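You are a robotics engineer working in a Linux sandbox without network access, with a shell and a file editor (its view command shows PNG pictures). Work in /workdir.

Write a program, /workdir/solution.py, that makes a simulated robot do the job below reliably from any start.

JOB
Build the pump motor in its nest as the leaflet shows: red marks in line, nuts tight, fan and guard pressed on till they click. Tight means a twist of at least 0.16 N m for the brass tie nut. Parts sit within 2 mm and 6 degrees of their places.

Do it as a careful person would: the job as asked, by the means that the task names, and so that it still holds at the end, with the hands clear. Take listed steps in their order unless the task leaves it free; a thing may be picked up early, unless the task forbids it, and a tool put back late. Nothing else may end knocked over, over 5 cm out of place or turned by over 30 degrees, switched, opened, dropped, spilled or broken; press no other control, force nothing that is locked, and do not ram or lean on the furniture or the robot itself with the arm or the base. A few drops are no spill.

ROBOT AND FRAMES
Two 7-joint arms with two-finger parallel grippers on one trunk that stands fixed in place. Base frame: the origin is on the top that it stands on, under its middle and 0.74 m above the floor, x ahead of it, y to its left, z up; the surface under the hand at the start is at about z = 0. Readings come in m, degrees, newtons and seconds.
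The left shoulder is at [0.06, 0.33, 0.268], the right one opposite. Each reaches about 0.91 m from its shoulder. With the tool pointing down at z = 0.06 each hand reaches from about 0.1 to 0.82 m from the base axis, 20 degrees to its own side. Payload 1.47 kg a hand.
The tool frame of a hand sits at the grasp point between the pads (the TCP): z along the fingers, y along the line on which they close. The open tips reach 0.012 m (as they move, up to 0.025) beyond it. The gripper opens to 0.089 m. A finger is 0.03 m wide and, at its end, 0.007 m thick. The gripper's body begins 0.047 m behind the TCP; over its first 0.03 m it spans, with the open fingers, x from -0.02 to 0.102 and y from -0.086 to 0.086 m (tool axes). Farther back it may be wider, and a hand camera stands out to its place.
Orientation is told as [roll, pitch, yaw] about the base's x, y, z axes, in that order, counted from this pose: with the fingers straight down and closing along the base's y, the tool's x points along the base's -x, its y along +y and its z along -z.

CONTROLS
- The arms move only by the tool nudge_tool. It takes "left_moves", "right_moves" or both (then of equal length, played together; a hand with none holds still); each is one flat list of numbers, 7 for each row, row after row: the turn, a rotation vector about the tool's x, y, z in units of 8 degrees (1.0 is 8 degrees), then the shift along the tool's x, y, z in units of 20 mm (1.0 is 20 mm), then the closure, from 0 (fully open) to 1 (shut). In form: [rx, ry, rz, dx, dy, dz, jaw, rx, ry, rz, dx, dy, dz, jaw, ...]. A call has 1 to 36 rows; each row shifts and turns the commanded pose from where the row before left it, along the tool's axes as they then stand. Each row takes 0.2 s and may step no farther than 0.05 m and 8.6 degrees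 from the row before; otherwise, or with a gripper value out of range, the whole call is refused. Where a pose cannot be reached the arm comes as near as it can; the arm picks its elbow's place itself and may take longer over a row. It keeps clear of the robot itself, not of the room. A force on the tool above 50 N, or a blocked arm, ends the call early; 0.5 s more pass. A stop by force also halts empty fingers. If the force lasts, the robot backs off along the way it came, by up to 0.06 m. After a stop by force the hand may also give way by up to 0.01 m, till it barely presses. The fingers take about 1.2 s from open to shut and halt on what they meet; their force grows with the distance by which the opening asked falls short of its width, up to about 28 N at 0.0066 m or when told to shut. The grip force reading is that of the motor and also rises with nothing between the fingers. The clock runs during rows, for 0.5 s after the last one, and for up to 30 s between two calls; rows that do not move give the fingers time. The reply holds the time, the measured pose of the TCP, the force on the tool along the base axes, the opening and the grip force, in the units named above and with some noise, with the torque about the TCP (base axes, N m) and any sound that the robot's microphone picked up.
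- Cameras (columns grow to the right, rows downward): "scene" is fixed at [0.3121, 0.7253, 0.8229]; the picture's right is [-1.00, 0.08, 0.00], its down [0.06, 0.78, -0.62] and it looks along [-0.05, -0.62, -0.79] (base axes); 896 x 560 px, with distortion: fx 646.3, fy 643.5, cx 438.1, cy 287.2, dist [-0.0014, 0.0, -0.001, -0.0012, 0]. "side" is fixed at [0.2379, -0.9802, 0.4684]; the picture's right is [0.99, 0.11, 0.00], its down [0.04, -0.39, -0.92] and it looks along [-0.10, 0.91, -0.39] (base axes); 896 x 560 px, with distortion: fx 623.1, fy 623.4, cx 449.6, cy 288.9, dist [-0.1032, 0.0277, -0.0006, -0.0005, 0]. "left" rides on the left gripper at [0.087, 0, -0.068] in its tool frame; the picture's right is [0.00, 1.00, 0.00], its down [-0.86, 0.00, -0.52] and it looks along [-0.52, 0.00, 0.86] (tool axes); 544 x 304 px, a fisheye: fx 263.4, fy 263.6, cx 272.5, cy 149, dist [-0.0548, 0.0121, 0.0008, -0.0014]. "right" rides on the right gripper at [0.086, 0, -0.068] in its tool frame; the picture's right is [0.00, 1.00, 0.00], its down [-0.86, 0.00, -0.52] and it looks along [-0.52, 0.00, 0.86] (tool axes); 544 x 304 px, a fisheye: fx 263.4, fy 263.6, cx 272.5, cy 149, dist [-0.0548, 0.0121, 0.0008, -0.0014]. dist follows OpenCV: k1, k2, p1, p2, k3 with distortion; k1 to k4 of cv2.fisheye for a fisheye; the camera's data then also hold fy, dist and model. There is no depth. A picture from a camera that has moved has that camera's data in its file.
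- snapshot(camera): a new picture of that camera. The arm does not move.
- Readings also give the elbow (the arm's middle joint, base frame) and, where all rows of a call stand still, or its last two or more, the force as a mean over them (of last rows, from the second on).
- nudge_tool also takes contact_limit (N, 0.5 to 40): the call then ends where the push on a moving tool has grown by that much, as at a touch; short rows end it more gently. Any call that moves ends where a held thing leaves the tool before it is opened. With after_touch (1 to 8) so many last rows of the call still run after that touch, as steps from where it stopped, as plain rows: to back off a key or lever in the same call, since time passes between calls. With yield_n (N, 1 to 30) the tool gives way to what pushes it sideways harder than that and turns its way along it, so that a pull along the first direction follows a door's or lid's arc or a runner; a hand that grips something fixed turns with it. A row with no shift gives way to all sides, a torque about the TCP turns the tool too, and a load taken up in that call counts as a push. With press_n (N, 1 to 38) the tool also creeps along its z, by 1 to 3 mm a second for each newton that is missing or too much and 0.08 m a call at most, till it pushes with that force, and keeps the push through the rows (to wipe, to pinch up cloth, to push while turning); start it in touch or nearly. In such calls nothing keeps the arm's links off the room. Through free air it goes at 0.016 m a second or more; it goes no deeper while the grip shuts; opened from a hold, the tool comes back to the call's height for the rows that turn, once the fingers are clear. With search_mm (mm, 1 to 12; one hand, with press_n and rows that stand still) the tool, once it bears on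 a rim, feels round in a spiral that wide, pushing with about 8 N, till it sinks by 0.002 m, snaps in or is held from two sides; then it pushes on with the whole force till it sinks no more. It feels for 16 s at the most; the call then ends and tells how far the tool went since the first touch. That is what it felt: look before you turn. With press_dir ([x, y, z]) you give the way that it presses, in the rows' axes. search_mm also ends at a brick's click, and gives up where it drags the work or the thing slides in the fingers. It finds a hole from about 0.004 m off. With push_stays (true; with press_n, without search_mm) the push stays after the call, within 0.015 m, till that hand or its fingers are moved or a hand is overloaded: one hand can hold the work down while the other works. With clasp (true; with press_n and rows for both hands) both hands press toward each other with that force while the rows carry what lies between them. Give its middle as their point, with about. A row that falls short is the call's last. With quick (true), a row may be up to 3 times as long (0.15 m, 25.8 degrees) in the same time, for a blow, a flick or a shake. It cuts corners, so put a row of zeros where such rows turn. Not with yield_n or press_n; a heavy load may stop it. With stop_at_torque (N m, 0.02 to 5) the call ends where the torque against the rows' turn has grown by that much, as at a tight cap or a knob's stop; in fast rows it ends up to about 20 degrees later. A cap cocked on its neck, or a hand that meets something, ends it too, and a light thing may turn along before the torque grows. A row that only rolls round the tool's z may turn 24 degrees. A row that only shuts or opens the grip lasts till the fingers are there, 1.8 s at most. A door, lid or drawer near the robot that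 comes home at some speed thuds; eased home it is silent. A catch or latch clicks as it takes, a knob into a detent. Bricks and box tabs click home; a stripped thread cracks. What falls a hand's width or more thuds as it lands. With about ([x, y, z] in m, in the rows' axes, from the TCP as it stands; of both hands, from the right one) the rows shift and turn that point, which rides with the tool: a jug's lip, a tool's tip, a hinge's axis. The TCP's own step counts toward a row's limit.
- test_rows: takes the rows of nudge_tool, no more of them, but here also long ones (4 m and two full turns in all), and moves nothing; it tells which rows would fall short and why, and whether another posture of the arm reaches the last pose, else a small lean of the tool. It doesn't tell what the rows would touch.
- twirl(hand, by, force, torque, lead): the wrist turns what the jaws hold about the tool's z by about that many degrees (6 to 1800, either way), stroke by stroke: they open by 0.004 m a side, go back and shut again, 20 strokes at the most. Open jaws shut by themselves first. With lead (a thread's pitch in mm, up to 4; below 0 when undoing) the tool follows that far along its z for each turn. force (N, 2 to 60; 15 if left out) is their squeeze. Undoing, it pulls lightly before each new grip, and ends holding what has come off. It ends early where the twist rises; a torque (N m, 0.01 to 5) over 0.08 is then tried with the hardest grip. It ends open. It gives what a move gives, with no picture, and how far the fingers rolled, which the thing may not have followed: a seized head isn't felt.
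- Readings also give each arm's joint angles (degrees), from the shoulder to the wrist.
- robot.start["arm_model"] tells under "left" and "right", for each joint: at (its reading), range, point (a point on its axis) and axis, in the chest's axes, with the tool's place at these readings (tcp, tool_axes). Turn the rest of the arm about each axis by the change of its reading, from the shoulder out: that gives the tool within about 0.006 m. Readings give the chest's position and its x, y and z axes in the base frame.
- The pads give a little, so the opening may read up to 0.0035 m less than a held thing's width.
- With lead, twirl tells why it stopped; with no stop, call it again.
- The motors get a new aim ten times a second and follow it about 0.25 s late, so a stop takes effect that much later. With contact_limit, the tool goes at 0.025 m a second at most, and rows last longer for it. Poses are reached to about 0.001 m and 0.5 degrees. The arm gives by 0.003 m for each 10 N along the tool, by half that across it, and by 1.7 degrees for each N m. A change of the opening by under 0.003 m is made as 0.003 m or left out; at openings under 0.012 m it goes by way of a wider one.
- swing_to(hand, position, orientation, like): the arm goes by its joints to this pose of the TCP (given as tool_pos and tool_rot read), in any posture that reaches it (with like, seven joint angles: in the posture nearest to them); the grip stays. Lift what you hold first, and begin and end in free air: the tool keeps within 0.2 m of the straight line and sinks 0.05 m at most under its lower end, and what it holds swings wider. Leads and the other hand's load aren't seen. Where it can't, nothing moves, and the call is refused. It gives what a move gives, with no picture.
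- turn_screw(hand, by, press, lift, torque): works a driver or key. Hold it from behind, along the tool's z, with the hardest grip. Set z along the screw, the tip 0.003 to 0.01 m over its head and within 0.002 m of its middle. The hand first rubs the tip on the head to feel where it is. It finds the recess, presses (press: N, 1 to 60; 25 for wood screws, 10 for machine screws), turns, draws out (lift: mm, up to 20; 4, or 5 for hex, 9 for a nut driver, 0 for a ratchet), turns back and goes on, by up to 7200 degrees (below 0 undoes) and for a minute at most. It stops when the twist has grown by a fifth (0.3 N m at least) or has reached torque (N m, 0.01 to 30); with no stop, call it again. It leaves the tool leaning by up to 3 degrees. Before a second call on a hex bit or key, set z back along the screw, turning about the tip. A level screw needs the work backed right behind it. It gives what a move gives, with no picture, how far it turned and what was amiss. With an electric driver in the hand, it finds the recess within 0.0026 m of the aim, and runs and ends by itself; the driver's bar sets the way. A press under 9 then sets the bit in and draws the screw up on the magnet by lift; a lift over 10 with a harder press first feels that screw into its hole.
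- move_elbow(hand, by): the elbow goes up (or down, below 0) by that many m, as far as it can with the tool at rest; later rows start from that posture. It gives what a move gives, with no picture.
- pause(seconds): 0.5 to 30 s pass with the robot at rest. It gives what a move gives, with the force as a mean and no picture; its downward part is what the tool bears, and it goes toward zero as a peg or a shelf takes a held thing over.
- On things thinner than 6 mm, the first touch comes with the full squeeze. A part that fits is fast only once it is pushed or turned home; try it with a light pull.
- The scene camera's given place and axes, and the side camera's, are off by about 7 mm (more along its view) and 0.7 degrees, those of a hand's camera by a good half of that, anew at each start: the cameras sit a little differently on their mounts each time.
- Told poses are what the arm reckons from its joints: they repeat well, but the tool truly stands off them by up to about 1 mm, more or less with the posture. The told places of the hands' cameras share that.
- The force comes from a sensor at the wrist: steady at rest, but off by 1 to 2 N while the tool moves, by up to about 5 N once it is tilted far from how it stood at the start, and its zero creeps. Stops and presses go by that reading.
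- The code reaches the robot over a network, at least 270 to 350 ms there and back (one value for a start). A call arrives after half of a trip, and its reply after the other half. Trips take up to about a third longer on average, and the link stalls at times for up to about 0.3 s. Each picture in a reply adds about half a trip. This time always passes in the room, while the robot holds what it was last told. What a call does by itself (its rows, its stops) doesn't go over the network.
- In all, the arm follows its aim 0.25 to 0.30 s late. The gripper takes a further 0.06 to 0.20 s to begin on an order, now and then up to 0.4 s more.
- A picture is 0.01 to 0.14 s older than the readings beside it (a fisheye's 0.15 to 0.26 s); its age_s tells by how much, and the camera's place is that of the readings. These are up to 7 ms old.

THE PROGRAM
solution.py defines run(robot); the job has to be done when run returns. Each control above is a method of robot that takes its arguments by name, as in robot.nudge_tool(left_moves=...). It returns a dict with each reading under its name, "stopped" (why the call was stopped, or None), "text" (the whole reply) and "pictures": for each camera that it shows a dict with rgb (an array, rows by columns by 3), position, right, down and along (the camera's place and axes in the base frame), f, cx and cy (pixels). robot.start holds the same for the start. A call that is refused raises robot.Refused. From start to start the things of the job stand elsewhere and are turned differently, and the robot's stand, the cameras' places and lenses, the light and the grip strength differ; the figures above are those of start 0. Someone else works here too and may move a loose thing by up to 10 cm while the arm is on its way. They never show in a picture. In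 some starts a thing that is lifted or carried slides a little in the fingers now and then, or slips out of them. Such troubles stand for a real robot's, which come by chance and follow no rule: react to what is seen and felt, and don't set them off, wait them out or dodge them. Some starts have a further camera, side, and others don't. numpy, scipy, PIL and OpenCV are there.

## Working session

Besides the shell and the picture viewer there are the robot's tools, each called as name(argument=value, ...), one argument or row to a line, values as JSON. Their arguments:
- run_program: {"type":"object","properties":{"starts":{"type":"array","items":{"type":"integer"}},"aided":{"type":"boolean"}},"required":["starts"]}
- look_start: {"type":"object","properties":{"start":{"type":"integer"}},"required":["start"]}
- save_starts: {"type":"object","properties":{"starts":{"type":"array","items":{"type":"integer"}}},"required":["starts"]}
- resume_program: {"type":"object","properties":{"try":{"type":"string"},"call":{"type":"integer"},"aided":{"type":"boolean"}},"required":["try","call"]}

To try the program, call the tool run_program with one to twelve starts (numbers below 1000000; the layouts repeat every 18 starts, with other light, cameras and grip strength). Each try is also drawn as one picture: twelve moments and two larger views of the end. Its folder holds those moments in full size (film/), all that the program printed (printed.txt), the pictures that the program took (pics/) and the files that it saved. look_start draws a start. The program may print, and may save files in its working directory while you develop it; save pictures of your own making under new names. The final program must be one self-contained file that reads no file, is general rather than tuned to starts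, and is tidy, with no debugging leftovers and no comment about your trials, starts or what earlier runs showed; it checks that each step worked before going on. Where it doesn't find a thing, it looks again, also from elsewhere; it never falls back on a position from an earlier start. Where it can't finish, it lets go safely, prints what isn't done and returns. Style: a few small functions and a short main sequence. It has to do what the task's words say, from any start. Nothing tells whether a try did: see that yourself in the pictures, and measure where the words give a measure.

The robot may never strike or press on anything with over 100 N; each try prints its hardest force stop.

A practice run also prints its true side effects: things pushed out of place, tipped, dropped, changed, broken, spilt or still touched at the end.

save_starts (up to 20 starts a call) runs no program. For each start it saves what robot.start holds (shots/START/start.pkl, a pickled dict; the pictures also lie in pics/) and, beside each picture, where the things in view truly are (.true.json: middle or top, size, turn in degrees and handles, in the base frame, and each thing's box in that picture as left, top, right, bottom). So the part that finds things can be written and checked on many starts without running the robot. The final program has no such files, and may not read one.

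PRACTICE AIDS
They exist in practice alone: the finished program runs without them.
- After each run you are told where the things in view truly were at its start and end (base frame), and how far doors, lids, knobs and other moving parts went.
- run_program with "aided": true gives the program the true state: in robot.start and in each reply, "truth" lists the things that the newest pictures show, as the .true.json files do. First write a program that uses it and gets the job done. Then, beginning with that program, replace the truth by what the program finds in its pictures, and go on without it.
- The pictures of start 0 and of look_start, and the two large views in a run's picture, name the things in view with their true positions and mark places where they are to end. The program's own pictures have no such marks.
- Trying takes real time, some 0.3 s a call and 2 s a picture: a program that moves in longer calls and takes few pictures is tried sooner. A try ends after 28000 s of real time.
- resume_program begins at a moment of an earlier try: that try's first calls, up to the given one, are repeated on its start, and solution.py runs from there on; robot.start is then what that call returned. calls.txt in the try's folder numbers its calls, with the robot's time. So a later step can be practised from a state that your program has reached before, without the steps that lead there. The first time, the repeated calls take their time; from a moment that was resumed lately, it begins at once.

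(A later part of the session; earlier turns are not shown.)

```bash
cd /workdir && wc -l src/* && cat src/p0* src/p1* src/p2*
```

```text
  102 src/p0_head.py
  163 src/p1_view.py
  124 src/p2_fit.py
  218 src/p3_parts.py
  123 src/p3z_rec.py
  222 src/p4_arm.py
  277 src/p5_cell.py
  204 src/p6_see.py
  188 src/p7_plan.py
  320 src/p8_do.py
 1941 total
"""Builds the pump motor in its nest, part by part, as the leaflet shows."""
import copy
import functools
import itertools
import re
from dataclasses import dataclass, field, replace

import cv2
import numpy as np
from numpy.linalg import inv, norm
from scipy import ndimage
from scipy.spatial.transform import Rotation

MM = 0.001
UP = np.array([0.0, 0.0, 1.0])


class Mishap(Exception):
    """Something went otherwise than planned; the step can be tried again."""


class Trouble(Exception):
    """The job can't go on."""


# ---------------------------------------------------------------- geometry

def turn(axis, degrees):
    """The rotation by so many degrees about a unit axis."""
    return cv2.Rodrigues(np.radians(degrees) * np.asarray(axis, float))[0]


def wrap(degrees, period=360.0):
    return (degrees + period / 2) % period - period / 2


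def direction(degrees):
    return np.array([np.cos(np.radians(degrees)), np.sin(np.radians(degrees)), 0.0])


def bearing(vector):
    return float(np.degrees(np.arctan2(vector[1], vector[0])))


def apart(a, b):
    """The distance of two points as seen from above."""
    return float(np.hypot(a[0] - b[0], a[1] - b[1]))


def frame(position=(0, 0, 0), axes=np.eye(3)):
    pose = np.eye(4)
    pose[:3, :3], pose[:3, 3] = axes, position
    return pose


def upright(position, yaw=0.0):
    return frame(position, turn(UP, yaw))


def shifted(pose, shift):
    return frame(pose[:3, 3] + shift, pose[:3, :3])


def backed(pose, distance):
    return pose @ frame([0, 0, -distance])


def carry(pose, points):
    """Points of a frame, told in the frame that its pose is given in. Many poses give many sets of points."""
    origin = pose[:3, 3] if pose.ndim == 2 else pose[:, None, :3, 3]
    return np.asarray(points, float) @ pose[..., :3, :3].swapaxes(-1, -2) + origin


def motions(values):
    """Many poses from shifts (mm) and rotation vectors (degrees)."""
    poses = np.tile(np.eye(4), (len(values), 1, 1))
    poses[:, :3, :3], poses[:, :3, 3] = Rotation.from_rotvec(values[:, 3:], degrees=True).as_matrix(), values[:, :3] * MM
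    return poses


def lattice(x=(0,), y=(0,), z=(0,), roll=(0,), pitch=(0,), yaw=(0,)):
    """The poses for all combinations of these shifts (mm) and turns (degrees)."""
    return motions(np.array(list(itertools.product(x, y, z, roll, pitch, yaw)), float))


def yaw_of(pose):
    return bearing(pose[:3, 0])


def tilt_of(pose):
    return float(np.degrees(np.arccos(np.clip(pose[2, 2], -1, 1))))


def lean_of(up):
    """The pitch of a hand from the way up as told in its own frame."""
    return float(np.degrees(np.arctan2(up[0], -up[2])))


def tool_pose(position, heading, pitch=0.0):
    """Fingers down, the camera toward the heading, the fingers pitched toward the camera."""
    return frame(position, turn(UP, heading) @ turn([0, 1, 0], -pitch) @ np.diag([1.0, -1.0, -1.0]))


# ---------------------------------------------------------------- pictures

METAL, BLACK, BRASS, COPPER, RED, BLUE, SHADOW, SHADE, BENCH = range(9)
PALETTE = np.array([(92, 89, 87), (34, 34, 34), (100, 86, 27), (95, 50, 25), (125, 42, 45),
                    (28, 79, 153), (14, 19, 14), (37, 53, 43), (50, 75, 60)], np.float32)
CIRCLE = np.array([direction(degrees) for degrees in range(0, 360, 20)])


def tone(rgb):
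    """Redness, blueness and brightness, counted from the bench's in steps that tell parts apart."""
    red, green, blue = np.moveaxis(np.log((rgb + 6) / (PALETTE[BENCH] + 6)), -1, 0)
    tones = np.stack([(red - green) / 0.4, (blue - green) / 0.45, green / 1.2], -1)
    return np.clip(tones, [-1.5, -2, -1], [2.7, 2, 0.2]).astype(np.float32)


def cleared(tones):
    plate = np.clip(2 - norm((tones - [0.97, 0.45, -0.5]) / [0.4, 0.4, 0.3], axis=-1), 0, 1)
    nest = np.clip(2 - norm((tones - [2.1, -0.45, 0]) / [0.6, 0.35, 0.6], axis=-1), 0, 1)
    return (tones * (1 - 0.85 * np.maximum(plate, nest)[..., None])).astype(np.float32)


def told_place(picture):
    axes = np.array([picture["right"], picture["down"], picture["along"]], float).T
    return frame(picture["position"], Rotation.from_matrix(axes).as_matrix())


class View:
    """A picture with its lens and place, and the arm that took it."""

    def __init__(self, picture, arm=None):
        self.picture, self.arm = picture, arm
        self.rgb = np.asarray(picture["rgb"])
        self.pose = arm.pose @ arm.mount if arm else told_place(picture)
        self.usable = np.zeros(self.rgb.shape[:2], np.float32)
        self.usable[2:-2, 2:-2] = 1
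        if arm:
            self.tool = arm.pose
            rows, columns = np.indices(self.usable.shape)
            self.usable[np.hypot(columns - picture["cx"], rows - picture["cy"]) > picture["f"]] = 0
            for corners in finger_boxes(arm.gap):
                outline = self.silhouette(carry(self.tool, corners))
                cv2.fillConvexPoly(self.usable, outline, 0)
                cv2.polylines(self.usable, [outline], True, 0, 5)

    @property
    def eye(self):
        return self.pose[:3, 3]

    def blurred(self, pixels):
        return cv2.GaussianBlur(self.rgb.astype(np.float32), (0, 0), pixels)

    def slopes(self):
        return [cv2.Scharr(self.blurred(0.6), -1, *order) / 32 for order in ((1, 0), (0, 1))]

    def tones(self):
        """The picture's tones, balanced by the bench in it."""
        rgb = self.blurred(0.5)
        rgb[(rgb[..., 1] > 235) & (rgb[..., 2] < 195)] = 2 * PALETTE[BRASS]     # glaring brass looks pale
        greenish = (norm(tone(rgb)[..., :2], axis=-1) < 0.55) & (rgb[..., 1] > 35) & (self.usable > 0)
        return tone(rgb * (PALETTE[BENCH] * 1.12 / np.median(rgb[greenish], 0) if greenish.sum() > 500 else 1))

    def cleared(self):
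        """The tones with the nest and the dark fixture plates taken for bench."""
        return cleared(self.tones)

    def silhouette(self, points):
        return cv2.convexHull(np.round(self.pixels(points)).astype(np.int32))

    def hide(self, cylinders, margin=2 * MM):
        """Leaves out what lies behind some upright cylinders."""
        for x, y, radius, bottom, top in cylinders:
            for ends in itertools.pairwise(np.linspace(bottom, top + margin, 2 + int((top - bottom) / 0.04))):
                points = np.concatenate([(radius + margin) * CIRCLE + (x, y, z) for z in ends])
                if np.any((points - self.eye) @ self.pose[:3, 2] > 0.4 * norm(points - self.eye, axis=1)):
                    cv2.fillConvexPoly(self.usable, self.silhouette(points), 0)

    def bare(self, points):
        """Whether the bench's green shows at these points, and whether they are in the picture at all."""
        pixels = self.pixels(points)
        return norm(sample(self.tones, pixels)[..., :2], axis=-1) < 0.5, sample(self.usable, pixels) > 0.99

    def pixels(self, points, pose=None):
        pose = self.pose if pose is None else pose
        x, y, z = np.moveaxis((points - pose[:3, 3]) @ pose[:3, :3], -1, 0)
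        lens, k = self.picture, self.picture["dist"]
        off = np.hypot(x, y) + 1e-12
        angle = np.arctan2(off, z)
        if lens["model"] == "fisheye":
            t = np.minimum(angle, 1.5)
            scale = t * np.polyval([*k[3::-1], 1], t * t) / off
            x, y = x * scale, y * scale
        else:
            scale = np.tan(np.minimum(angle, 0.85)) / off
            x, y = x * scale, y * scale
            r2 = x * x + y * y
            gain = 1 + r2 * (k[0] + r2 * (k[1] + r2 * k[4]))
            x, y = (x * gain + 2 * k[2] * x * y + k[3] * (r2 + 2 * x * x),
                    y * gain + 2 * k[3] * x * y + k[2] * (r2 + 2 * y * y))
        return np.stack([lens["f"] * x + lens["cx"], lens["fy"] * y + lens["cy"]], -1)


def sample(image, pixels, how=cv2.INTER_LINEAR):
    """The image's values at pixel places of any shape; zero outside it."""
    flat = pixels.reshape(-1, 2).astype(np.float32)
    padded = np.concatenate([flat, np.zeros((-len(flat) % 256, 2), np.float32)]).reshape(-1, 256, 2)
    values = cv2.remap(image, padded, None, how).reshape(-1, *image.shape[2:])
    return values[:len(flat)].reshape(*pixels.shape[:-1], *image.shape[2:])


def grid(middle, half, step):
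    """Points of a level square, indexed by x and then y."""
    steps = np.arange(-round(half / step), round(half / step) + 1) * step
    x, y = np.meshgrid(steps, steps, indexing="ij")
    return np.asarray(middle) + np.stack([x, y, 0 * x], -1)


def redness(rgb):
    """Above zero on the orange nest, below it on the green bench."""
    return (rgb[..., 0] - rgb[..., 1]) / (rgb[..., 0] + rgb[..., 1] + 20)


def spot_nest(views):
    """The nest's rough pose, with x toward the wall, or None."""
    step = 5 * MM
    points = grid([0.3, 0, 8 * MM], 0.55, step)
    layers = []
    for view in views:
        pixels = view.pixels(points)
        layers.append(np.clip(sample(redness(view.blurred(0.5)) * view.usable, pixels) / 0.1, -1, 1))
    best = (0.0, None)
    for yaw in range(-88, 90, 4):
        x, y, _ = np.moveaxis(np.abs(grid([0, 0, 0], 0.11, step) @ turn(UP, yaw)), -1, 0)
        beyond = np.maximum(x - 65 * MM, y - 52 * MM)
        inside, around = (beyond < 0) & (np.hypot(x, y) > 40 * MM), (beyond > 0) & (beyond < 18 * MM)
        kernel = (inside / inside.sum() - around / around.sum()).astype(np.float32) / 2
        score = sum(np.maximum(cv2.filter2D(layer, -1, kernel), 0) ** 3 for layer in layers)
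        peak = np.unravel_index(score.argmax(), score.shape)
        if score[peak] > best[0]:
            best = (score[peak], upright(points[peak] * [1, 1, 0], yaw))
    return best


def fit_leaflet(views, nest):
    """The pose behind the nest at which the foot of the leaflet's face stands out best from the bench, and its score."""
    deep, wide, high = LEAFLET
    aside, up = (each.ravel() for each in np.meshgrid(np.linspace(-0.245, 0.245, 22), (-0.09, -0.03, 0.03, 0.1, 0.2)))
    points = np.column_stack([(up - 1) * deep / 2 + np.minimum(up, 0) * deep, aside, np.maximum(up, 0) * high])
    inside, dice = (up > 0) & (np.abs(aside) < wide / 2), np.random.default_rng(0)
    middle, spreads = np.array([320, 0, 0, 0, 0, 0.0]), np.array([25, 55, 0, 0, 0, 10.0])
    for _ in range(8):
        values = dice.normal(middle, spreads, (400, 6))
        poses, scores = nest @ motions(values), 0
        for view in views:
            bare, seen = view.bare(carry(poses, points))
            shares = [np.sum((seen * (bare - 0.5))[:, zone], 1) / zone.sum() for zone in (inside, ~inside)]
            scores = scores + np.maximum(shares[1] - shares[0], 0) ** 2
        best = values[np.argsort(-scores)[:30]]
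        middle, spreads = best.mean(0), 0.3 * spreads + 0.8 * best.std(0)
    return scores.max(), poses[scores.argmax()]

# ---------------------------------------------------------------- fitting outlines to pictures

# An outline is rows of: x, y, z of a point on a level edge, and x, y of the way across that edge.

def rim(radius, z, middle=(0, 0), span=(0, 360)):
    """A round edge; sizes in mm."""
    count = int(np.ceil((span[1] - span[0]) / 360 * np.clip(3 * radius, 12, 60)))
    out = np.array([direction(span[0] + (span[1] - span[0]) * (i + 0.5) / count)[:2] for i in range(count)])
    return np.column_stack([(middle + radius * out) * MM, np.full(count, z * MM), out])


def edge(start, end, z):
    """A straight edge; sizes in mm."""
    run = np.subtract(end, start)
    count = int(np.ceil(np.hypot(*run) / 2.5))
    points = start + run * (np.arange(count)[:, None] + 0.5) / count
    return np.column_stack([points * MM, np.full(count, z * MM), np.tile([run[1], -run[0]] / np.hypot(*run), (count, 1))])


def mirrored(*outlines, signs=((1, 1), (1, -1))):
    outline = np.concatenate(outlines)
    return np.concatenate([outline * [x, y, 1, x, y] for x, y in signs])


def placed(outline, pose):
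    return np.column_stack([carry(pose, outline[:, :3]), outline[:, 3:] @ pose[:2, :2].T])


ALL_ROUND = ((1, 1), (1, -1), (-1, 1), (-1, -1))


def edge_strength(view, pixels, normals):
    """How sharply the colour changes along the normals."""
    across = sum(sample(slope, pixels) * normals[..., i:i + 1] for i, slope in enumerate(view.slopes))
    return np.sqrt(np.mean(across ** 2, -1)) * (sample(view.usable, pixels) > 0.99)


def project_outline(view, camera, poses, outline):
    """The pixels of an outline's points, and the picture's directions across it, at one pose or many."""
    ahead = outline[:, :3] + 0.2 * MM * np.cross(UP, np.c_[outline[:, 3:], 0 * outline[:, 0]])
    pixels = view.pixels(carry(poses, outline[:, :3]), camera)
    along = view.pixels(carry(poses, ahead), camera) - pixels
    return pixels, along[..., ::-1] * [1, -1] / (norm(along, axis=-1, keepdims=True) + 1e-9)


def nearest_edges(view, pixels, normals, reach):
    """How far along its normal each pixel is from a strong edge, and how much that edge counts."""
    steps = np.arange(-np.ceil(2 * reach) - 1, np.ceil(2 * reach) + 2) / 2
    strength = edge_strength(view, pixels[:, None] + steps[:, None] * normals[:, None], normals[:, None])
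    before, here, after = strength[:, :-2], strength[:, 1:-1], strength[:, 2:]
    peaks = (here >= before) & (here > after) & (before > 0) & (after > 0)
    worth = peaks * here ** 2 / (here ** 2 + 16) * np.exp(-(steps[1:-1] / reach) ** 2)
    best = np.arange(len(pixels)), worth.argmax(1)
    between = (after - before)[best] / (2 * np.maximum((2 * here - before - after)[best], 1e-6))
    return steps[1:-1][best[1]] + np.clip(between, -1, 1) / 2, worth[best]


def fit_outline(views, outline, placing, spreads, reaches):
    """The values that lay an outline best on the edges in the views, and the share of it that lies on one.

    placing(values, view) gives the camera's and the part's pose; spreads tell how far from zero the values may be."""
    spreads = np.array(spreads, float)
    values = np.zeros(len(spreads))
    for reach in reaches:
        normal, pull, support, seen = np.diag(0.25 / spreads ** 2), -0.25 * values / spreads ** 2, 0, 0
        for view in views:
            pixels, normals = project_outline(view, *placing(values, view), outline)
            misses, weights = nearest_edges(view, pixels, normals, reach)
            slopes = []
            for nudge in np.diag(spreads * 0.01):
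                camera, pose = placing(values + nudge, view)
                slopes.append(np.sum((view.pixels(carry(pose, outline[:, :3]), camera) - pixels) * normals, 1))
            slopes = np.array(slopes) / (spreads[:, None] * 0.01)
            support += np.sum(weights * (np.abs(misses) < 0.8))
            seen += np.sum(sample(view.usable, pixels))
            weights /= 1 + (2.5 * misses / reach) ** 2
            normal, pull = normal + slopes * weights @ slopes.T, pull + slopes @ (weights * misses)
        values = values + np.linalg.solve(normal, pull)
    return values, support / max(seen, len(outline) / 2)


def small_motion(values):
    """A pose from a shift (m) and a rotation vector (degrees)."""
    return frame(values[:3], turn(values[3:6], 1))


def scan_outline(views, outline, poses):
    """Of many like poses, the one at which most of an outline lies on edges."""
    scores = np.zeros(len(poses))
    for view, some in itertools.product(views, np.array_split(np.arange(len(poses)), 1 + len(poses) // 200)):
        strength = edge_strength(view, *project_outline(view, view.pose, poses[some], outline))
        scores[some] += np.mean(strength / (strength + 5), 1)
    return poses[scores.argmax()]


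def fit_pose(views, outline, pose, spreads, reaches=(3, 2, 1.5, 1, 1)):
    """The worth and the pose of the best fit near a given pose. Spreads are in mm and degrees."""
    values, worth = fit_outline(views, outline, lambda values, view: (view.pose, pose @ small_motion(values)),
                                np.multiply(spreads, [MM] * 3 + [1] * 3), reaches)
    return worth, pose @ small_motion(values)


PLATE = mirrored(edge((67.35, 0), (67.35, 50), 10), edge((63, 54.55), (0, 54.55), 10), signs=ALL_ROUND)
NEST = np.concatenate([PLATE, mirrored(
    rim(40, 18, span=(27, 90)), rim(33.3, 18, span=(27, 90)), rim(31.5, 10, span=(27, 90)),
    rim(4.5, 11, middle=(58, 45)), signs=ALL_ROUND)])


def calibrate(views, nest):
    """From views of the nest: a hand camera's true place on the hand, the nest's pose, and the fit's worth."""
    mount = views[0].arm.mount
    nearby = nest @ lattice(x=range(-22, 23, 2), y=range(-22, 23, 2), yaw=range(-10, 11, 2))
    found = [scan_outline([view], NEST, nearby) for view in views]
    nest = upright(np.median([pose[:3, 3] for pose in found], 0), np.median([yaw_of(pose) for pose in found]))

    def placing(values, view):
        return view.tool @ mount @ small_motion(values), nest @ upright([*values[6:8], 0], values[8])

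    for outline, reaches in ((PLATE, (14, 10, 8, 6, 4, 3)), (NEST, (3, 2, 1.5, 1, 1, 1))):
        values, worth = fit_outline(views, outline, placing, [5 * MM] * 3 + [0.6] * 3 + [5 * MM] * 2 + [2], reaches)
        mount, nest = mount @ small_motion(values), placing(values, views[0])[1]
    return mount, nest, worth
```

```bash
cd /workdir && cat src/p3_* src/p3z* src/p4*
```

```text
# ---------------------------------------------------------------- the parts and their places

ANY_WAY = tuple(range(0, 360, 15))
ACROSS_STUDS = (90, 270)


def tube(colour, radii, heights, at=(0, 0)):
    return *at, *radii, *heights, colour


@dataclass(eq=False)
class Kind:
    """A kind of part, in mm, in a frame at its foot: x toward the red marks, y along the studs."""
    name: str
    tubes: list             # upright tubes that fill it out: x, y, inner and outer radius, bottom, top, colour
    outline: np.ndarray     # its sharp edges as seen from above
    width: float            # between the pads
    tips: float             # the height of the fingertips on it
    band: tuple             # the heights between which the pads can hold it
    ledge: float = -99      # the top of a wider portion that the fingers have to stay above
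    middle: float = 0       # x of the point between the pads
    headings: tuple = ANY_WAY
    period: int = 0         # the turn after which it looks the same; 0 if it is round
    reversible: bool = False
    hole: int = SHADOW      # the colour that shows through it
    rest: np.ndarray = field(default_factory=frame)     # how it lies on the bench
    underside: np.ndarray = None                        # its edges from below, if it looks much the same from there

    @property
    def height(self):
        return max(each[5] for each in self.tubes) * MM

    @property
    def radius(self):
        return max(np.hypot(x, y) + outer for x, y, _, outer, *_ in self.tubes) * MM

    def skin(self):
        """Points on the outside of its tubes, at most about 8 mm apart."""
        return MM * np.array([np.array([x, y, z]) + outer * direction(degrees)
                              for x, y, _, outer, bottom, top, _ in self.tubes
                              for z in np.linspace(bottom, top, 2 + int((top - bottom) / 12))
                              for degrees in np.arange(0, 360, 90 if outer < 6 else 30 if outer < 18 else 15)])

    def tipped(self, tilt):
        """The ways in which it may lie on the bench with its axis at a tilt."""
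        turns = [turn([0, 1, 0], tilt) @ turn(UP, spin) for spin in range(0, self.period if tilt < 180 else 0, 90) or [0]]
        return [frame(-np.min(self.skin @ axes[2]) * UP, axes) for axes in turns]

    @property
    def standing(self):
        """Its usual way of lying, and ways of leaning on something."""
        return [self.rest] + self.tipped(30)

    @property
    def any_way(self):
        return self.standing + self.tipped(90) + ([] if self.reversible else self.tipped(180))


def rims(z, *radii):
    return np.concatenate([rim(radius, z) for radius in radii])


def ring(name, radii, colours, height, tips, hole=SHADOW):
    tubes = [tube(colour, pair, (0, height)) for colour, pair in zip(colours, itertools.pairwise(radii))]
    return Kind(name, tubes, rims(height, *radii), 2 * radii[-1], tips, (0, height), reversible=True, hole=hole)


SHIELD = Kind(
    "end shield",
    [tube(METAL, (0, 31), (0, 22))] + [tube(METAL, (0, radius), (0, top), (0, side * y)) for side in (1, -1)
                                       for radius, top, y in ((11, 10, 33), (11.5, 10, 42), (3, 77, 44))],
    np.concatenate([rims(22, 31, 28.8), rim(24.9, 18), rims(16, 16, 14), rim(6.8, 6),
                    mirrored(edge((11, 34), (11, 50), 10), edge((8, 53), (3, 53), 10), signs=ALL_ROUND)]),
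    width=62, tips=11, band=(4, 22), headings=ACROSS_STUDS, period=180)
BEARING = ring("black-sealed bearing", (5, 7.6, 10.4, 12.7), (METAL, BLACK, METAL), 8, tips=2.8)
STATOR = Kind(
    "stator", [tube(BLACK, (17, 28), (8, 38.2)), tube(COPPER, (19.3, 24), (0, 46.5))],
    np.concatenate([rim(27.9, 38.2), rims(47, 19.3, 22.1)]), width=56, tips=20, band=(8, 38), reversible=True)
ROTOR = Kind(
    "rotor", [tube(METAL, (0, 15.2), (13, 39)), tube(METAL, (0, 5), (0, 105))], np.concatenate([rim(15.15, 39), rim(4.7, 105)]),
    width=10, tips=83, band=(45, 105), ledge=44)
SPACER = ring("brass spacer", (5.2, 7.85), (BRASS,), 15, tips=8)
CRANKCASE = Kind(
    "crankcase",
    [tube(METAL, (9, 31), (0, 28))] + [tube(METAL, radii, heights, (x, side * y)) for side in (1, -1) for radii, heights, x, y in (
        ((0, 10), (16, 28), 0, 32), ((3.1, 10.5), (16, 28), 0, 43.5), ((0, 2), (17, 25), -33, 17.3), ((0, 2), (17, 25), -40, 17.3),
        ((0, 3), (17, 45), -46.4, 16.5), ((0, 3), (17, 45), -46.4, 11), ((0, 3), (17, 38), -46.4, 3.5))],
    np.concatenate([rims(28, 28.7, 16, 14), rim(9, 21), mirrored(
        rim(31.1, 28, span=(0, 65)), rim(31.1, 28, span=(112, 140)), rim(3.1, 28, middle=(0, 44)),
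        edge((10, 33), (10, 50), 28), edge((7, 53), (-7, 53), 28), edge((-10, 50), (-10, 33), 28),
        edge((-30, 15.5), (-42, 15.5), 25), edge((-28, 19), (-42, 19), 25), edge((-48.8, 0), (-48.8, 7), 38),
        edge((-43.6, 0), (-43.6, 7), 38), edge((-49, 18), (-49, 9), 45), edge((-43.8, 9), (-43.8, 18), 45),
        edge((-44, 19.2), (-49, 19.2), 45))]),
    width=80, tips=17, band=(14, 28), middle=-9, headings=ACROSS_STUDS, period=360)
NUT = Kind(
    "brass tie nut", [tube(BRASS, (2.8, 10.3), (4, 14)), tube(BRASS, (3.6, 6.7), (0, 4))], rims(14, 10.3, 2.8),
    width=20.6, tips=4, band=(4, 14), underside=np.concatenate([rim(10.3, 4), rims(0, 6.7, 3.6)]))
ECCENTRIC = Kind(
    "eccentric",
    [tube(BLACK, (0, radius), (1, 8), (x, side * y)) for side in (1, -1)
     for radius, x, y in ((9, 9, 12), (9, 14, 5), (7, 1, 10))]
    + [tube(BLACK, (4.8, 13), (1, 8), (-1, 0)), tube(METAL, (6, 10), (8, 16), (-3, 0)), tube(METAL, (4.8, 7), (0, 16))]
    + [tube(RED, (0, 2.3), (1, 8.5), (x, 0)) for x in (18.5, 22)],
    np.concatenate([rim(10, 16, middle=(-3, 0)), rim(4.8, 16), mirrored(
        rim(24, 8, span=(0, 62)), edge((8.8, 21.4), (-6, 13), 8), *(edge((x, 2), (x + 5, 2), 8.3) for x in (17, 17.8, 18.6)))]),
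    width=20, tips=9.5, band=(9, 16), ledge=8, middle=-3, period=360)
RED_BEARING = ring("red-sealed bearing", (9.9, 12, 14, 15.75), (METAL, RED, METAL), 8, tips=2.5, hole=SHADE)
ROD = Kind(
    "piston rod",
    [tube(METAL, (16.7, 19.3), (0, 8))] + [tube(METAL, (0, 4.6), (1, 7), (x, 0)) for x in (-23, -30, -37, -44, -51)]
    + [tube(COPPER, (0, 2.7), (4 - half, 4 + half), (-57, y)) for y, half in ((-14, 9), (-7, 15), (0, 17), (7, 15), (14, 9))],
    np.concatenate([rim(19.2, 8, span=(-155, 155)), rim(16.7, 8), mirrored(
        edge((-22, 4.6), (-50, 4.6), 7), edge((-54.2, 0), (-54.2, 5), 20.7), edge((-59.6, 5), (-59.6, 0), 20.7))]),
    width=39, tips=2.2, band=(0, 8), headings=(0, 180), period=360, reversible=True, hole=SHADE,
    rest=frame(3.3 * MM * UP, turn([0, 1, 0], 9.6)))
COLLAR = ring("blue collar", (5, 10.9), (BLUE,), 10, tips=2.5)
FAN = Kind(
    "fan", [tube(METAL, (4.75, 24.4), (0, 14))],
    rims(14, 24.4, 22.4, 10, 4.75), width=48.8, tips=4, band=(0, 14), reversible=True)
GUARD = Kind(
    "guard",
    [tube(BLACK, (25.2, 31.9), (51, 54.4)), tube(BLACK, (0, 11.9), (51, 66))]
    + [tube(BLACK, radii, (51, 52.8)) for radii in ((15.3, 17.3), (20.4, 22.3))]
    + [tube(BLACK, (0, 3), (0, 52), 30 * direction(degrees)[:2]) for degrees in range(45, 360, 90)],
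    np.concatenate([rims(54.4, 31.9, 25.2), rim(11.9, 66),
                    mirrored(edge((10.5, 8.4), (18.5, 16.4), 53), edge((16.4, 18.5), (8.4, 10.5), 53), signs=ALL_ROUND)]),
    width=24, tips=56, band=(55, 66), ledge=54.4, period=90, hole=SHADE)


@dataclass(eq=False, frozen=True)
class Thing:
    """A part and where it is."""
    kind: Kind
    pose: np.ndarray

    @property
    def position(self):
        return self.pose[:3, 3]

    @property
    def centre(self):
        return carry(self.pose, self.kind.height / 2 * UP)

    @property
    def flipped(self):
        return Thing(self.kind, self.pose @ frame((self.kind.skin[:, 2].min() + self.kind.height) * UP, turn([1, 0, 0], 180)))

    @property
    def outline(self):
        """Its edges as seen from above, or None if it lies on its side."""
        return self.kind.outline if self.aslant < 60 else self.kind.underside if self.aslant > 150 else None

    @property
    def levelled(self):
        return Thing(self.kind, upright(self.position * [1, 1, 0], yaw_of(self.pose)) @ self.kind.rest)

    @property
    def aslant(self):
        """By how many degrees it is off its usual way of lying."""
        return float(np.degrees(np.arccos(np.clip(self.pose[2, :3] @ self.kind.rest[2, :3], -1, 1))))

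    @property
    def plain(self):
        """Whether it lies on the bare bench in its usual way."""
        return self.aslant < 3.5 and self.position[2] - self.kind.rest[2, 3] < 2 * MM

    def balls(self):
        return np.column_stack([carry(self.pose, self.kind.skin), np.full(len(self.kind.skin), 2 * MM)])

    def cylinders(self):
        """Upright cylinders round it: x, y, radius, bottom, top."""
        tilt, rows = np.radians(tilt_of(self.pose)), []
        for x, y, _, outer, bottom, top, _ in self.kind.tubes:
            count = 1 + int((top - bottom) * np.sin(tilt) / 8)
            length = (top - bottom) / count
            half = length / 2 * abs(np.cos(tilt)) + outer * np.sin(tilt)
            for z in bottom + length * (np.arange(count) + 0.5):
                at = carry(self.pose, np.array([x, y, z]) * MM) / MM
                rows.append((*at[:2], np.hypot(outer, length / 2 * np.sin(tilt)), at[2] - half, at[2] + half))
        return np.array(rows) * MM


@dataclass(eq=False)
class Step:
    """A step of the leaflet. Places are in mm, in the frame of the motor on the bench."""
    kind: Kind
    place: tuple            # of the part's foot when it is home
    entry: float            # the height of its foot where it first meets the motor
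    drop: float = 0         # how far short of home the fingers let it go
    headings: tuple = ANY_WAY

    @property
    def seat(self):
        return upright(np.array(self.place) * MM)


NUT_STEPS = [Step(NUT, (0, y, 78), 87, drop=6.5) for y in (44, -44)]
ECCENTRIC_STEP = Step(ECCENTRIC, (0, 0, 80), 122)
STEPS = [
    Step(SHIELD, (0, 0, 10), 18, headings=ACROSS_STUDS),
    Step(BEARING, (0, 0, 21), 26, drop=2.3, headings=ACROSS_STUDS),
    Step(STATOR, (0, 0, 18), 32, headings=ACROSS_STUDS),
    Step(ROTOR, (0, 0, 17), 54),
    Step(SPACER, (0, 0, 56), 122, drop=2),
    Step(CRANKCASE, (0, 0, 51), 72),
    *NUT_STEPS,
    Step(BEARING, (0, 0, 72), 122, drop=4.3),
    ECCENTRIC_STEP,
    Step(RED_BEARING, (-3, 0, 88), 96),
    Step(ROD, (-3, 0, 88), 97),
    Step(COLLAR, (0, 0, 96), 122),
    Step(FAN, (0, 0, 106), 122),
    Step(GUARD, (0, 0, 74), 82),
]

# ---------------------------------------------------------------- recognising parts

def aspect(kind, pose, eye):
    """How a part looks to a hand camera at a place: points in its own frame, and the tone to be expected at each."""
    centre, size = kind.height / 2 * UP, np.hypot(kind.radius, kind.height / 2) + 5 * MM
    eye, step = carry(inv(pose), eye), np.clip(size / 32, 0.5 * MM, 1.2 * MM)
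    distance = norm(eye - centre)
    axes = Rotation.align_vectors(eye - centre, UP)[0].as_matrix()
    rays = centre + grid([0, 0, 0], size, step) @ axes.T - eye
    rays /= norm(rays, axis=-1, keepdims=True)
    depth, colours, sure = np.full(rays.shape[:2], np.inf), np.full(rays.shape[:2], BENCH), np.ones(rays.shape[:2], bool)
    for *sizes, colour in kind.tubes:
        reached, normals = meet_tube(eye, rays, *np.array(sizes) * MM)
        mirrors_bench = (rays - 2 * normals * np.sum(rays * normals, -1, keepdims=True)) @ pose[2, :3] < 0.1
        nearer = reached < depth
        depth[nearer], colours[nearer] = reached[nearer], colour
        sure[nearer] = ~(mirrors_bench[nearer] & (colour in (METAL, BRASS)))
    missed = np.isinf(depth)
    colours[missed & ndimage.binary_fill_holes(~missed)] = kind.hole
    away, nearest = ndimage.distance_transform_edt(missed, return_indices=True)
    tones = tone(cv2.GaussianBlur(PALETTE[colours], (0, 0), distance / 260 / step))
    chosen = np.random.default_rng(0).permutation(np.flatnonzero(sure & ((away * step < 5 * MM) | (colours != BENCH))))[:400]
    points = eye + rays * depth[tuple(nearest)][..., None]
    return points.reshape(-1, 3)[chosen], tones.reshape(-1, 3)[chosen], (colours >= SHADE).ravel()[chosen]


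def meet_tube(eye, rays, x, y, inner, outer, bottom, top):
    """How far rays go till they meet an upright tube (infinite if they miss it), and its normals there."""
    start, flat = eye[:2] - (x, y), rays[..., :2]
    a, b = np.sum(flat ** 2, -1) + 1e-12, flat @ start

    def crossings(radius):
        with np.errstate(invalid="ignore"):
            root = np.sqrt(b ** 2 - a * (start @ start - radius ** 2))
        return (-b - root) / a, (-b + root) / a

    (enter, leave), (bore, wall) = crossings(outer), crossings(inner)
    near, far = np.sort((np.array([bottom, top])[:, None, None] - eye[2]) / (rays[..., 2] + 1e-12), 0)
    reached = np.maximum(enter, near)
    reached = np.where((reached > bore) & (reached < wall), wall, reached)
    radial = start + flat * reached[..., None]
    normals = np.where((reached == near)[..., None], UP, np.dstack([radial / (norm(radial, axis=-1, keepdims=True) + 1e-12), 0 * a]))
    return np.where(reached <= np.minimum(leave, far), reached, np.inf), normals


def likeness(view, poses, points, tones, ground):
    """How well a view agrees with a part's aspect at each of many poses: 1 if fully, 0 if only by chance."""
    pixels = view.pixels(carry(poses, points))
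    seen, plain, clear = (sample(image, pixels) for image in (view.usable, view.tones, view.cleared))

    def discord(roll):
        misses = np.where(np.roll(ground, roll)[:, None], clear, plain) - np.roll(tones, roll, 0)
        return np.sum(seen * (1 - np.exp(-np.einsum("pnc,pnc->pn", misses, misses))), 1) + 1e-6

    return (1 - 2 * discord(0) / (discord(1) + discord(2))) * np.minimum(1, 1.3 * seen.mean(1))


def refine(views, thing, spreads, rounds=4, count=60):
    """The likeness and the place of a part near a given one. Spreads (mm, degrees) are along the base's axes."""
    aspects = [aspect(thing.kind, thing.pose, view.eye) for view in views]
    dice, middle, spreads = np.random.default_rng(0), np.zeros(6), np.array(spreads, float)
    pivot, idle = frame(thing.centre), thing.pose[:3, 2] * (thing.kind.period == 0)
    for _ in range(rounds):
        values = middle + np.vstack([np.zeros(6), dice.normal(0, spreads, (count, 6))])
        values[:, 3:] -= np.outer(values[:, 3:] @ idle, idle)
        poses = pivot @ motions(values) @ inv(pivot) @ thing.pose
        scores = np.mean([likeness(view, poses, *each) for view, each in zip(views, aspects)], 0)
        best = values[np.argsort(-scores)[:count // 8]]
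        middle, spreads = best.mean(0), 0.3 * spreads + 0.8 * best.std(0)
    return scores.max(), Thing(thing.kind, poses[scores.argmax()])


def correlate(shown, points, tones, half):
    """How well tones at level points (in cells) go with a map of tones, at each shift."""
    shown, pattern = shown - tones.mean(0), np.zeros((2 * half + 1, 2 * half + 1, 4), np.float32)
    tones = tones - tones.mean(0)
    np.add.at(pattern, tuple(np.round(points + half).astype(int).T[:2]), np.c_[tones, np.ones(len(tones))])
    spread = cv2.matchTemplate(np.sum(shown ** 2, -1), pattern[..., 3], cv2.TM_CCORR) + np.sum(tones ** 2)
    return 2 * cv2.matchTemplate(shown, pattern[..., :3], cv2.TM_CCORR) / spread


def candidates(view, kind, rest, middle, reach):
    """The likeliest places, within reach of a spot, of a part that rests in a given way."""
    points, tones, _ = aspect(kind, rest, 2 * view.eye[2] * UP)
    points, step = carry(rest, points), view.eye[2] / 170
    half = int(norm(points[:, :2], axis=1).max() / step) + 2
    spots = grid([*middle[:2], np.median(points[:, 2])], reach + half * step, step)
    pixels, spots = view.pixels(spots), spots[half:-half, half:-half]
    turns, found = range(0, 360 if 15 < tilt_of(rest) < 165 else kind.period, 12) or [0], []
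    for image, expected in ((view.tones, tones), (view.cleared, cleared(tones))):
        shown = sample(image * view.usable[..., None], pixels)
        scores = [correlate(shown, points @ turn(UP, -degrees) / step, expected, half) for degrees in turns]
        best, scores = np.argmax(scores, 0), np.max(scores, 0) * (norm((spots - middle)[..., :2], axis=-1) < reach)
        for _ in range(2):
            peak = np.unravel_index(scores.argmax(), scores.shape)
            found.append((scores[peak], Thing(kind, upright(spots[peak] * [1, 1, 0], turns[best[peak]]) @ rest)))
            scores[norm(spots - spots[peak], axis=-1) < 0.018] = 0
    return [each for each in found if each[0] > 0.3]


def best_views(views, thing, count):
    """The views that show a part best."""
    def worth(view):
        seen = sample(view.usable, view.pixels(thing.balls[:, :3])).mean()
        return (seen > 0.5) * seen ** 2 * (view.eye[2] / norm(view.eye - thing.position)) ** 4 / view.eye[2]

    return [view for view in sorted(views, key=worth, reverse=True)[:count] if worth(view) > 0]


def recognise(views, kind, rests, searches):
    """Places of a kind of part with their likeness, best first. A search is a view, a spot and a reach."""
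    found = []
    for rest in rests:
        proposed = [each for view, *where in searches for each in candidates(view, kind, rest, *where)]
        tried = []
        for _, thing in sorted(proposed, key=lambda each: -each[0]):
            showing = best_views(views, thing, 3)
            new = all(np.sum(np.abs(thing.pose - each.pose)[:2] * [0.02, 0, 0.02, 1]) > 0.012 for each in tried)
            if showing and new and len(tried) < min(2 + len(searches), 8):
                tried.append(thing)
                found.append(refine(showing, thing, (2, 2, 0, 0, 0, 6), 3, 40))
    return sorted(found, key=lambda each: -each[0])

# ---------------------------------------------------------------- hand and arm

WIDEST = 0.089
CAMERA = np.array([0.087, 0.0, -0.068])
TOLD_ZERO = np.diag([-1.0, 1.0, -1.0])


def tip_reach(gap):
    """How far the fingertips stand beyond the TCP at an opening; they swing on 57 mm links."""
    return 0.0253 - 0.057 + np.sqrt(0.057 ** 2 - (gap / 2 - 0.0085) ** 2)


def finger_boxes(gap):
    """The corners of boxes round the pads and the links behind them, in the tool frame."""
    tip, half = tip_reach(gap), gap / 2
    boxes = [((-15.5, 15.5), (0, 7.5), (-40, 0.5)), ((-10, 10), (0, 14), (-45, -9)), ((-10, 10), (0, 45), (-70, -42))]
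    return [np.array([(x * MM, side * (half + y * MM), tip + z * MM) for x, y, z in itertools.product(*box)])
            for side in (1, -1) for box in boxes]


@functools.cache
def hand_balls(gap):
    """Balls (x, y, z, radius) that fill out the hand, in the tool frame."""
    finger = [(x, 3.5, z, 4) for x in (-11.5, -4, 4, 11.5) for z in (-4, -14, -28)]
    finger += [(0, 7, -16, 7), (0, 7, -30, 9), (0, 18, -48, 12), (0, 36, -66, 13)]
    body = [(0, y, -70, 26) for y in (-27, 0, 27)] + [(0, y, -120, 37) for y in (-18, 18)]
    body += [(0, 0, -170, 42), (0, 0, -230, 48), (58, 0, -102, 12), (89, 0, -81, 20), (-48, 0, -91, 17), (-48, 0, -110, 17)]
    finger = np.array(finger) * MM + [0, gap / 2, tip_reach(gap), 0]
    return np.concatenate([finger, finger * [1, -1, 1, 1], np.array(body) * MM])


def hand_shape(gap, load=None):
    return np.concatenate([hand_balls(round(gap, 3)), load.balls]) if load else hand_balls(round(gap, 3))


def moved_balls(pose, balls):
    return np.column_stack([carry(pose, balls[:, :3]), balls[:, 3]])


class Arm:
    """One arm: its readings, its kinematics and its plain moves."""

    def __init__(self, cell, name):
        self.cell, self.name = cell, name
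        start = cell.robot.start
        model = start["arm_model"][name]
        chest = frame(start["chest position"], np.array(start["chest axes"]).T)
        self.at, self.limits = np.array(model["at"]), np.array(model["range"])
        self.points, self.axes = carry(chest, model["point"]), np.array(model["axis"]) @ chest[:3, :3].T
        self.tool = chest @ frame(model["tcp"], np.array(model["tool_axes"]).T)
        self.shoulder = self.points[0]
        self.side = np.sign(self.shoulder[1])
        self.asked_gap = WIDEST
        self.mount = inv(self.pose) @ told_place(start["pictures"][name])
        self.held, self.way = None, []      # the part in the tool's frame; the points that lead back up to free air
        self.source = None                  # the way by which the held part was taken
        self.parked = self.gripping = False

    def read(self, what):
        return self.cell.reading[f"{self.name}_{what}"]

    @property
    def pose(self):
        turned = Rotation.from_euler("xyz", self.read("tool_rot"), degrees=True)
        return frame(self.read("tool_pos"), turned.as_matrix() @ TOLD_ZERO)

    @property
    def joints(self):
        return np.array(self.read("joint angles"))

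    @property
    def gap(self):
        return self.read("finger_gap")

    @property
    def load(self):
        """The held part where it is now."""
        return Thing(self.held.kind, self.pose @ self.held.pose)

    @property
    def shape(self):
        return hand_shape(self.asked_gap, self.held)

    def off(self, pose):
        return norm(self.pose[:3, 3] - pose[:3, 3])

    def chain(self, joints):
        """The tool's pose, and each joint's point and axis, at these joint angles."""
        moved, points, axes = np.eye(4), [], []
        for point, axis, change in zip(self.points, self.axes, joints - self.at):
            points.append(carry(moved, point))
            axes.append(moved[:3, :3] @ axis)
            turned = turn(axis, change)
            moved = moved @ frame(point - turned @ point, turned)
        return moved @ self.tool, np.array(points), np.array(axes)

    def solve(self, pose, joints):
        """Joint angles for a pose, from a first guess whose third joint stays; or None."""
        free = [0, 1, 3, 4, 5, 6]
        for _ in range(20):
            tool, points, axes = self.chain(joints)
            miss = np.r_[pose[:3, 3] - tool[:3, 3], 0.3 * cv2.Rodrigues(pose[:3, :3] @ tool[:3, :3].T)[0][:, 0]]
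            if norm(miss) < 0.3 * MM:
                return wrap(joints - self.limits.mean(1)) + self.limits.mean(1)
            slopes = np.c_[np.cross(axes, tool[:3, 3] - points), 0.3 * axes][free]
            step = np.degrees(np.linalg.solve(slopes @ slopes.T + 1e-5 * np.eye(6), slopes @ miss))
            joints[free] += step * min(1.0, 25 / np.abs(step).max())
        return None

    def posture(self, pose, swivels=(0, 25, -25), leaning=-68):
        """Joint angles for a pose, well within their ranges and with the upper arm leaning back no more than so; or None."""
        if norm(carry(pose, [0, 0, -0.247]) - self.shoulder) > 0.71:
            return None
        toward, sense = bearing(pose[:3, 3] - self.shoulder), np.sign(self.axes[0, 2])
        roll = sense * wrap(toward - yaw_of(pose))
        for swivel in swivels:
            joints = self.solve(pose, np.array([sense * toward - swivel, 0, swivel, 120, 0, 60, roll]))
            if joints is not None:
                spare = np.minimum(joints - self.limits[:, 0], self.limits[:, 1] - joints)
                if np.all(spare > [5, 5, 5, 0.5 if swivel else 2, 75, 5, 10]) and joints[1] > leaning and joints[3] > 42:
                    return joints
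        return None

    def balls(self, joints, shape=None):
        """Balls that fill out the hand with its load, and balls for the links."""
        tool, points, _ = self.chain(joints)
        shoulder, elbow, wrist = points[1], points[3], points[5]
        links = [(*(a + t * (b - a)), 0.065) for a, b in ((shoulder, elbow), (elbow, wrist)) for t in (0.33, 0.66, 1)]
        return moved_balls(tool, self.shape if shape is None else shape), np.array(links)

    def cylinders(self, joints):
        """Cylinders for the room that this arm claims from the other."""
        balls = np.concatenate(self.balls(joints))
        return around(balls[balls[:, 3] > 0.005] + [0, 0, 0, 0.04])

    def swing(self, pose, joints):
        told = Rotation.from_matrix(pose[:3, :3] @ TOLD_ZERO).as_euler("xyz", degrees=True)
        self.parked = False
        return self.cell.call("swing_to", hand=self.name, position=pose[:3, 3].tolist(),
                              orientation=told.tolist(), like=joints.tolist())

    def rows(self, start, pose, step, most_turn=8):
        """Rows for a straight move."""
        shift = pose[:3, 3] - start[:3, 3]
        spin = np.degrees(cv2.Rodrigues(start[:3, :3].T @ pose[:3, :3])[0][:, 0])
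        count = int(np.clip(np.ceil(norm(shift) / step), max(1, np.ceil(norm(spin) / most_turn)), 30))
        rows, axes = [], start[:3, :3]
        for _ in range(count):
            rows += [*(spin / count / 8), *(axes.T @ shift / count / 0.02), self.closure]
            axes = axes @ turn(spin / count, 1)
        return [float(value) for value in rows]

    @property
    def closure(self):
        return 1.0 if self.gripping else float(np.clip(1 - self.asked_gap / WIDEST, 0, 1))

    def still(self, count):
        return [0.0, 0.0, 0.0, 0.0, 0.0, 0.0, self.closure] * count

    def nudge(self, rows, **options):
        return self.cell.call("nudge_tool", **{f"{self.name}_moves": rows}, **options)

    def move(self, pose, step=0.04, rest=0, **options):
        return self.nudge(self.rows(self.pose, pose, step) + self.still(rest), **options)

    def rise(self, height, step=0.04, **options):
        return self.move(shifted(self.pose, height * UP), step, **options)

    def can_follow(self, poses, *row):
        rows = [value for start, end in itertools.pairwise([self.pose, *poses]) for value in self.rows(start, end, *row)]
        return "fall short" not in self.cell.robot.test_rows(**{f"{self.name}_moves": rows})["text"]

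    def may_follow(self, joints, poses):
        """False where it can be told from here that the arm couldn't follow some poses from a posture."""
        sweep = [self.chain(each)[0] for each in np.linspace(self.joints, joints, 10)[1:]]
        return self.can_follow(sweep + poses, 1, 90) or not self.can_follow(sweep, 1, 90)

    def descend(self, poses):
        """Follows poses down from free air, and keeps the way back."""
        for pose in poses:
            self.way.insert(0, self.pose[:3, 3])
            stopped = self.off(pose) > 2 * MM and self.move(pose, 5 * MM, contact_limit=10)["stopped"]
            if stopped or self.off(pose) > 5 * MM:
                raise Mishap(f"the {self.name} hand was held up on its way down")

    def withdraw(self, but=0):
        """Goes back up to free air the way it came, but for its last so many legs."""
        while len(self.way) > but:
            pose = frame(self.way[0], self.pose[:3, :3])
            for _ in range(2):
                if self.off(pose) < 2 * MM or not self.move(pose, 0.015)["stopped"]:
                    break
            self.way.pop(0)

    def open_to(self, gap):
        self.asked_gap, self.gripping, self.held = min(gap, WIDEST), False, None
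        return self.nudge(self.still(1))

    def grip(self):
        self.gripping = True
        self.nudge(self.still(2))
        self.asked_gap = self.gap

    def check_hold(self):
        """Notices when the held part has slipped out."""
        if self.held and self.gap < self.asked_gap - 4 * MM:
            load, held, self.held = self.load, self.held, None
            self.nudge(self.still(6))
            self.asked_gap = self.gap
            if self.gap < 3 * MM or self.way:
                self.cell.lost.append(load)
                self.open_to(load.kind.width * MM + 0.006)
                raise Mishap(f"the {load.kind.name} slipped out of the fingers")
            self.held = held

    def look(self):
        """A picture from the hand's camera, once the arm has come to rest."""
        self.nudge(self.still(1))
        picture = self.cell.robot.snapshot(camera=self.name)["pictures"][self.name]
        return View(picture, self)
```

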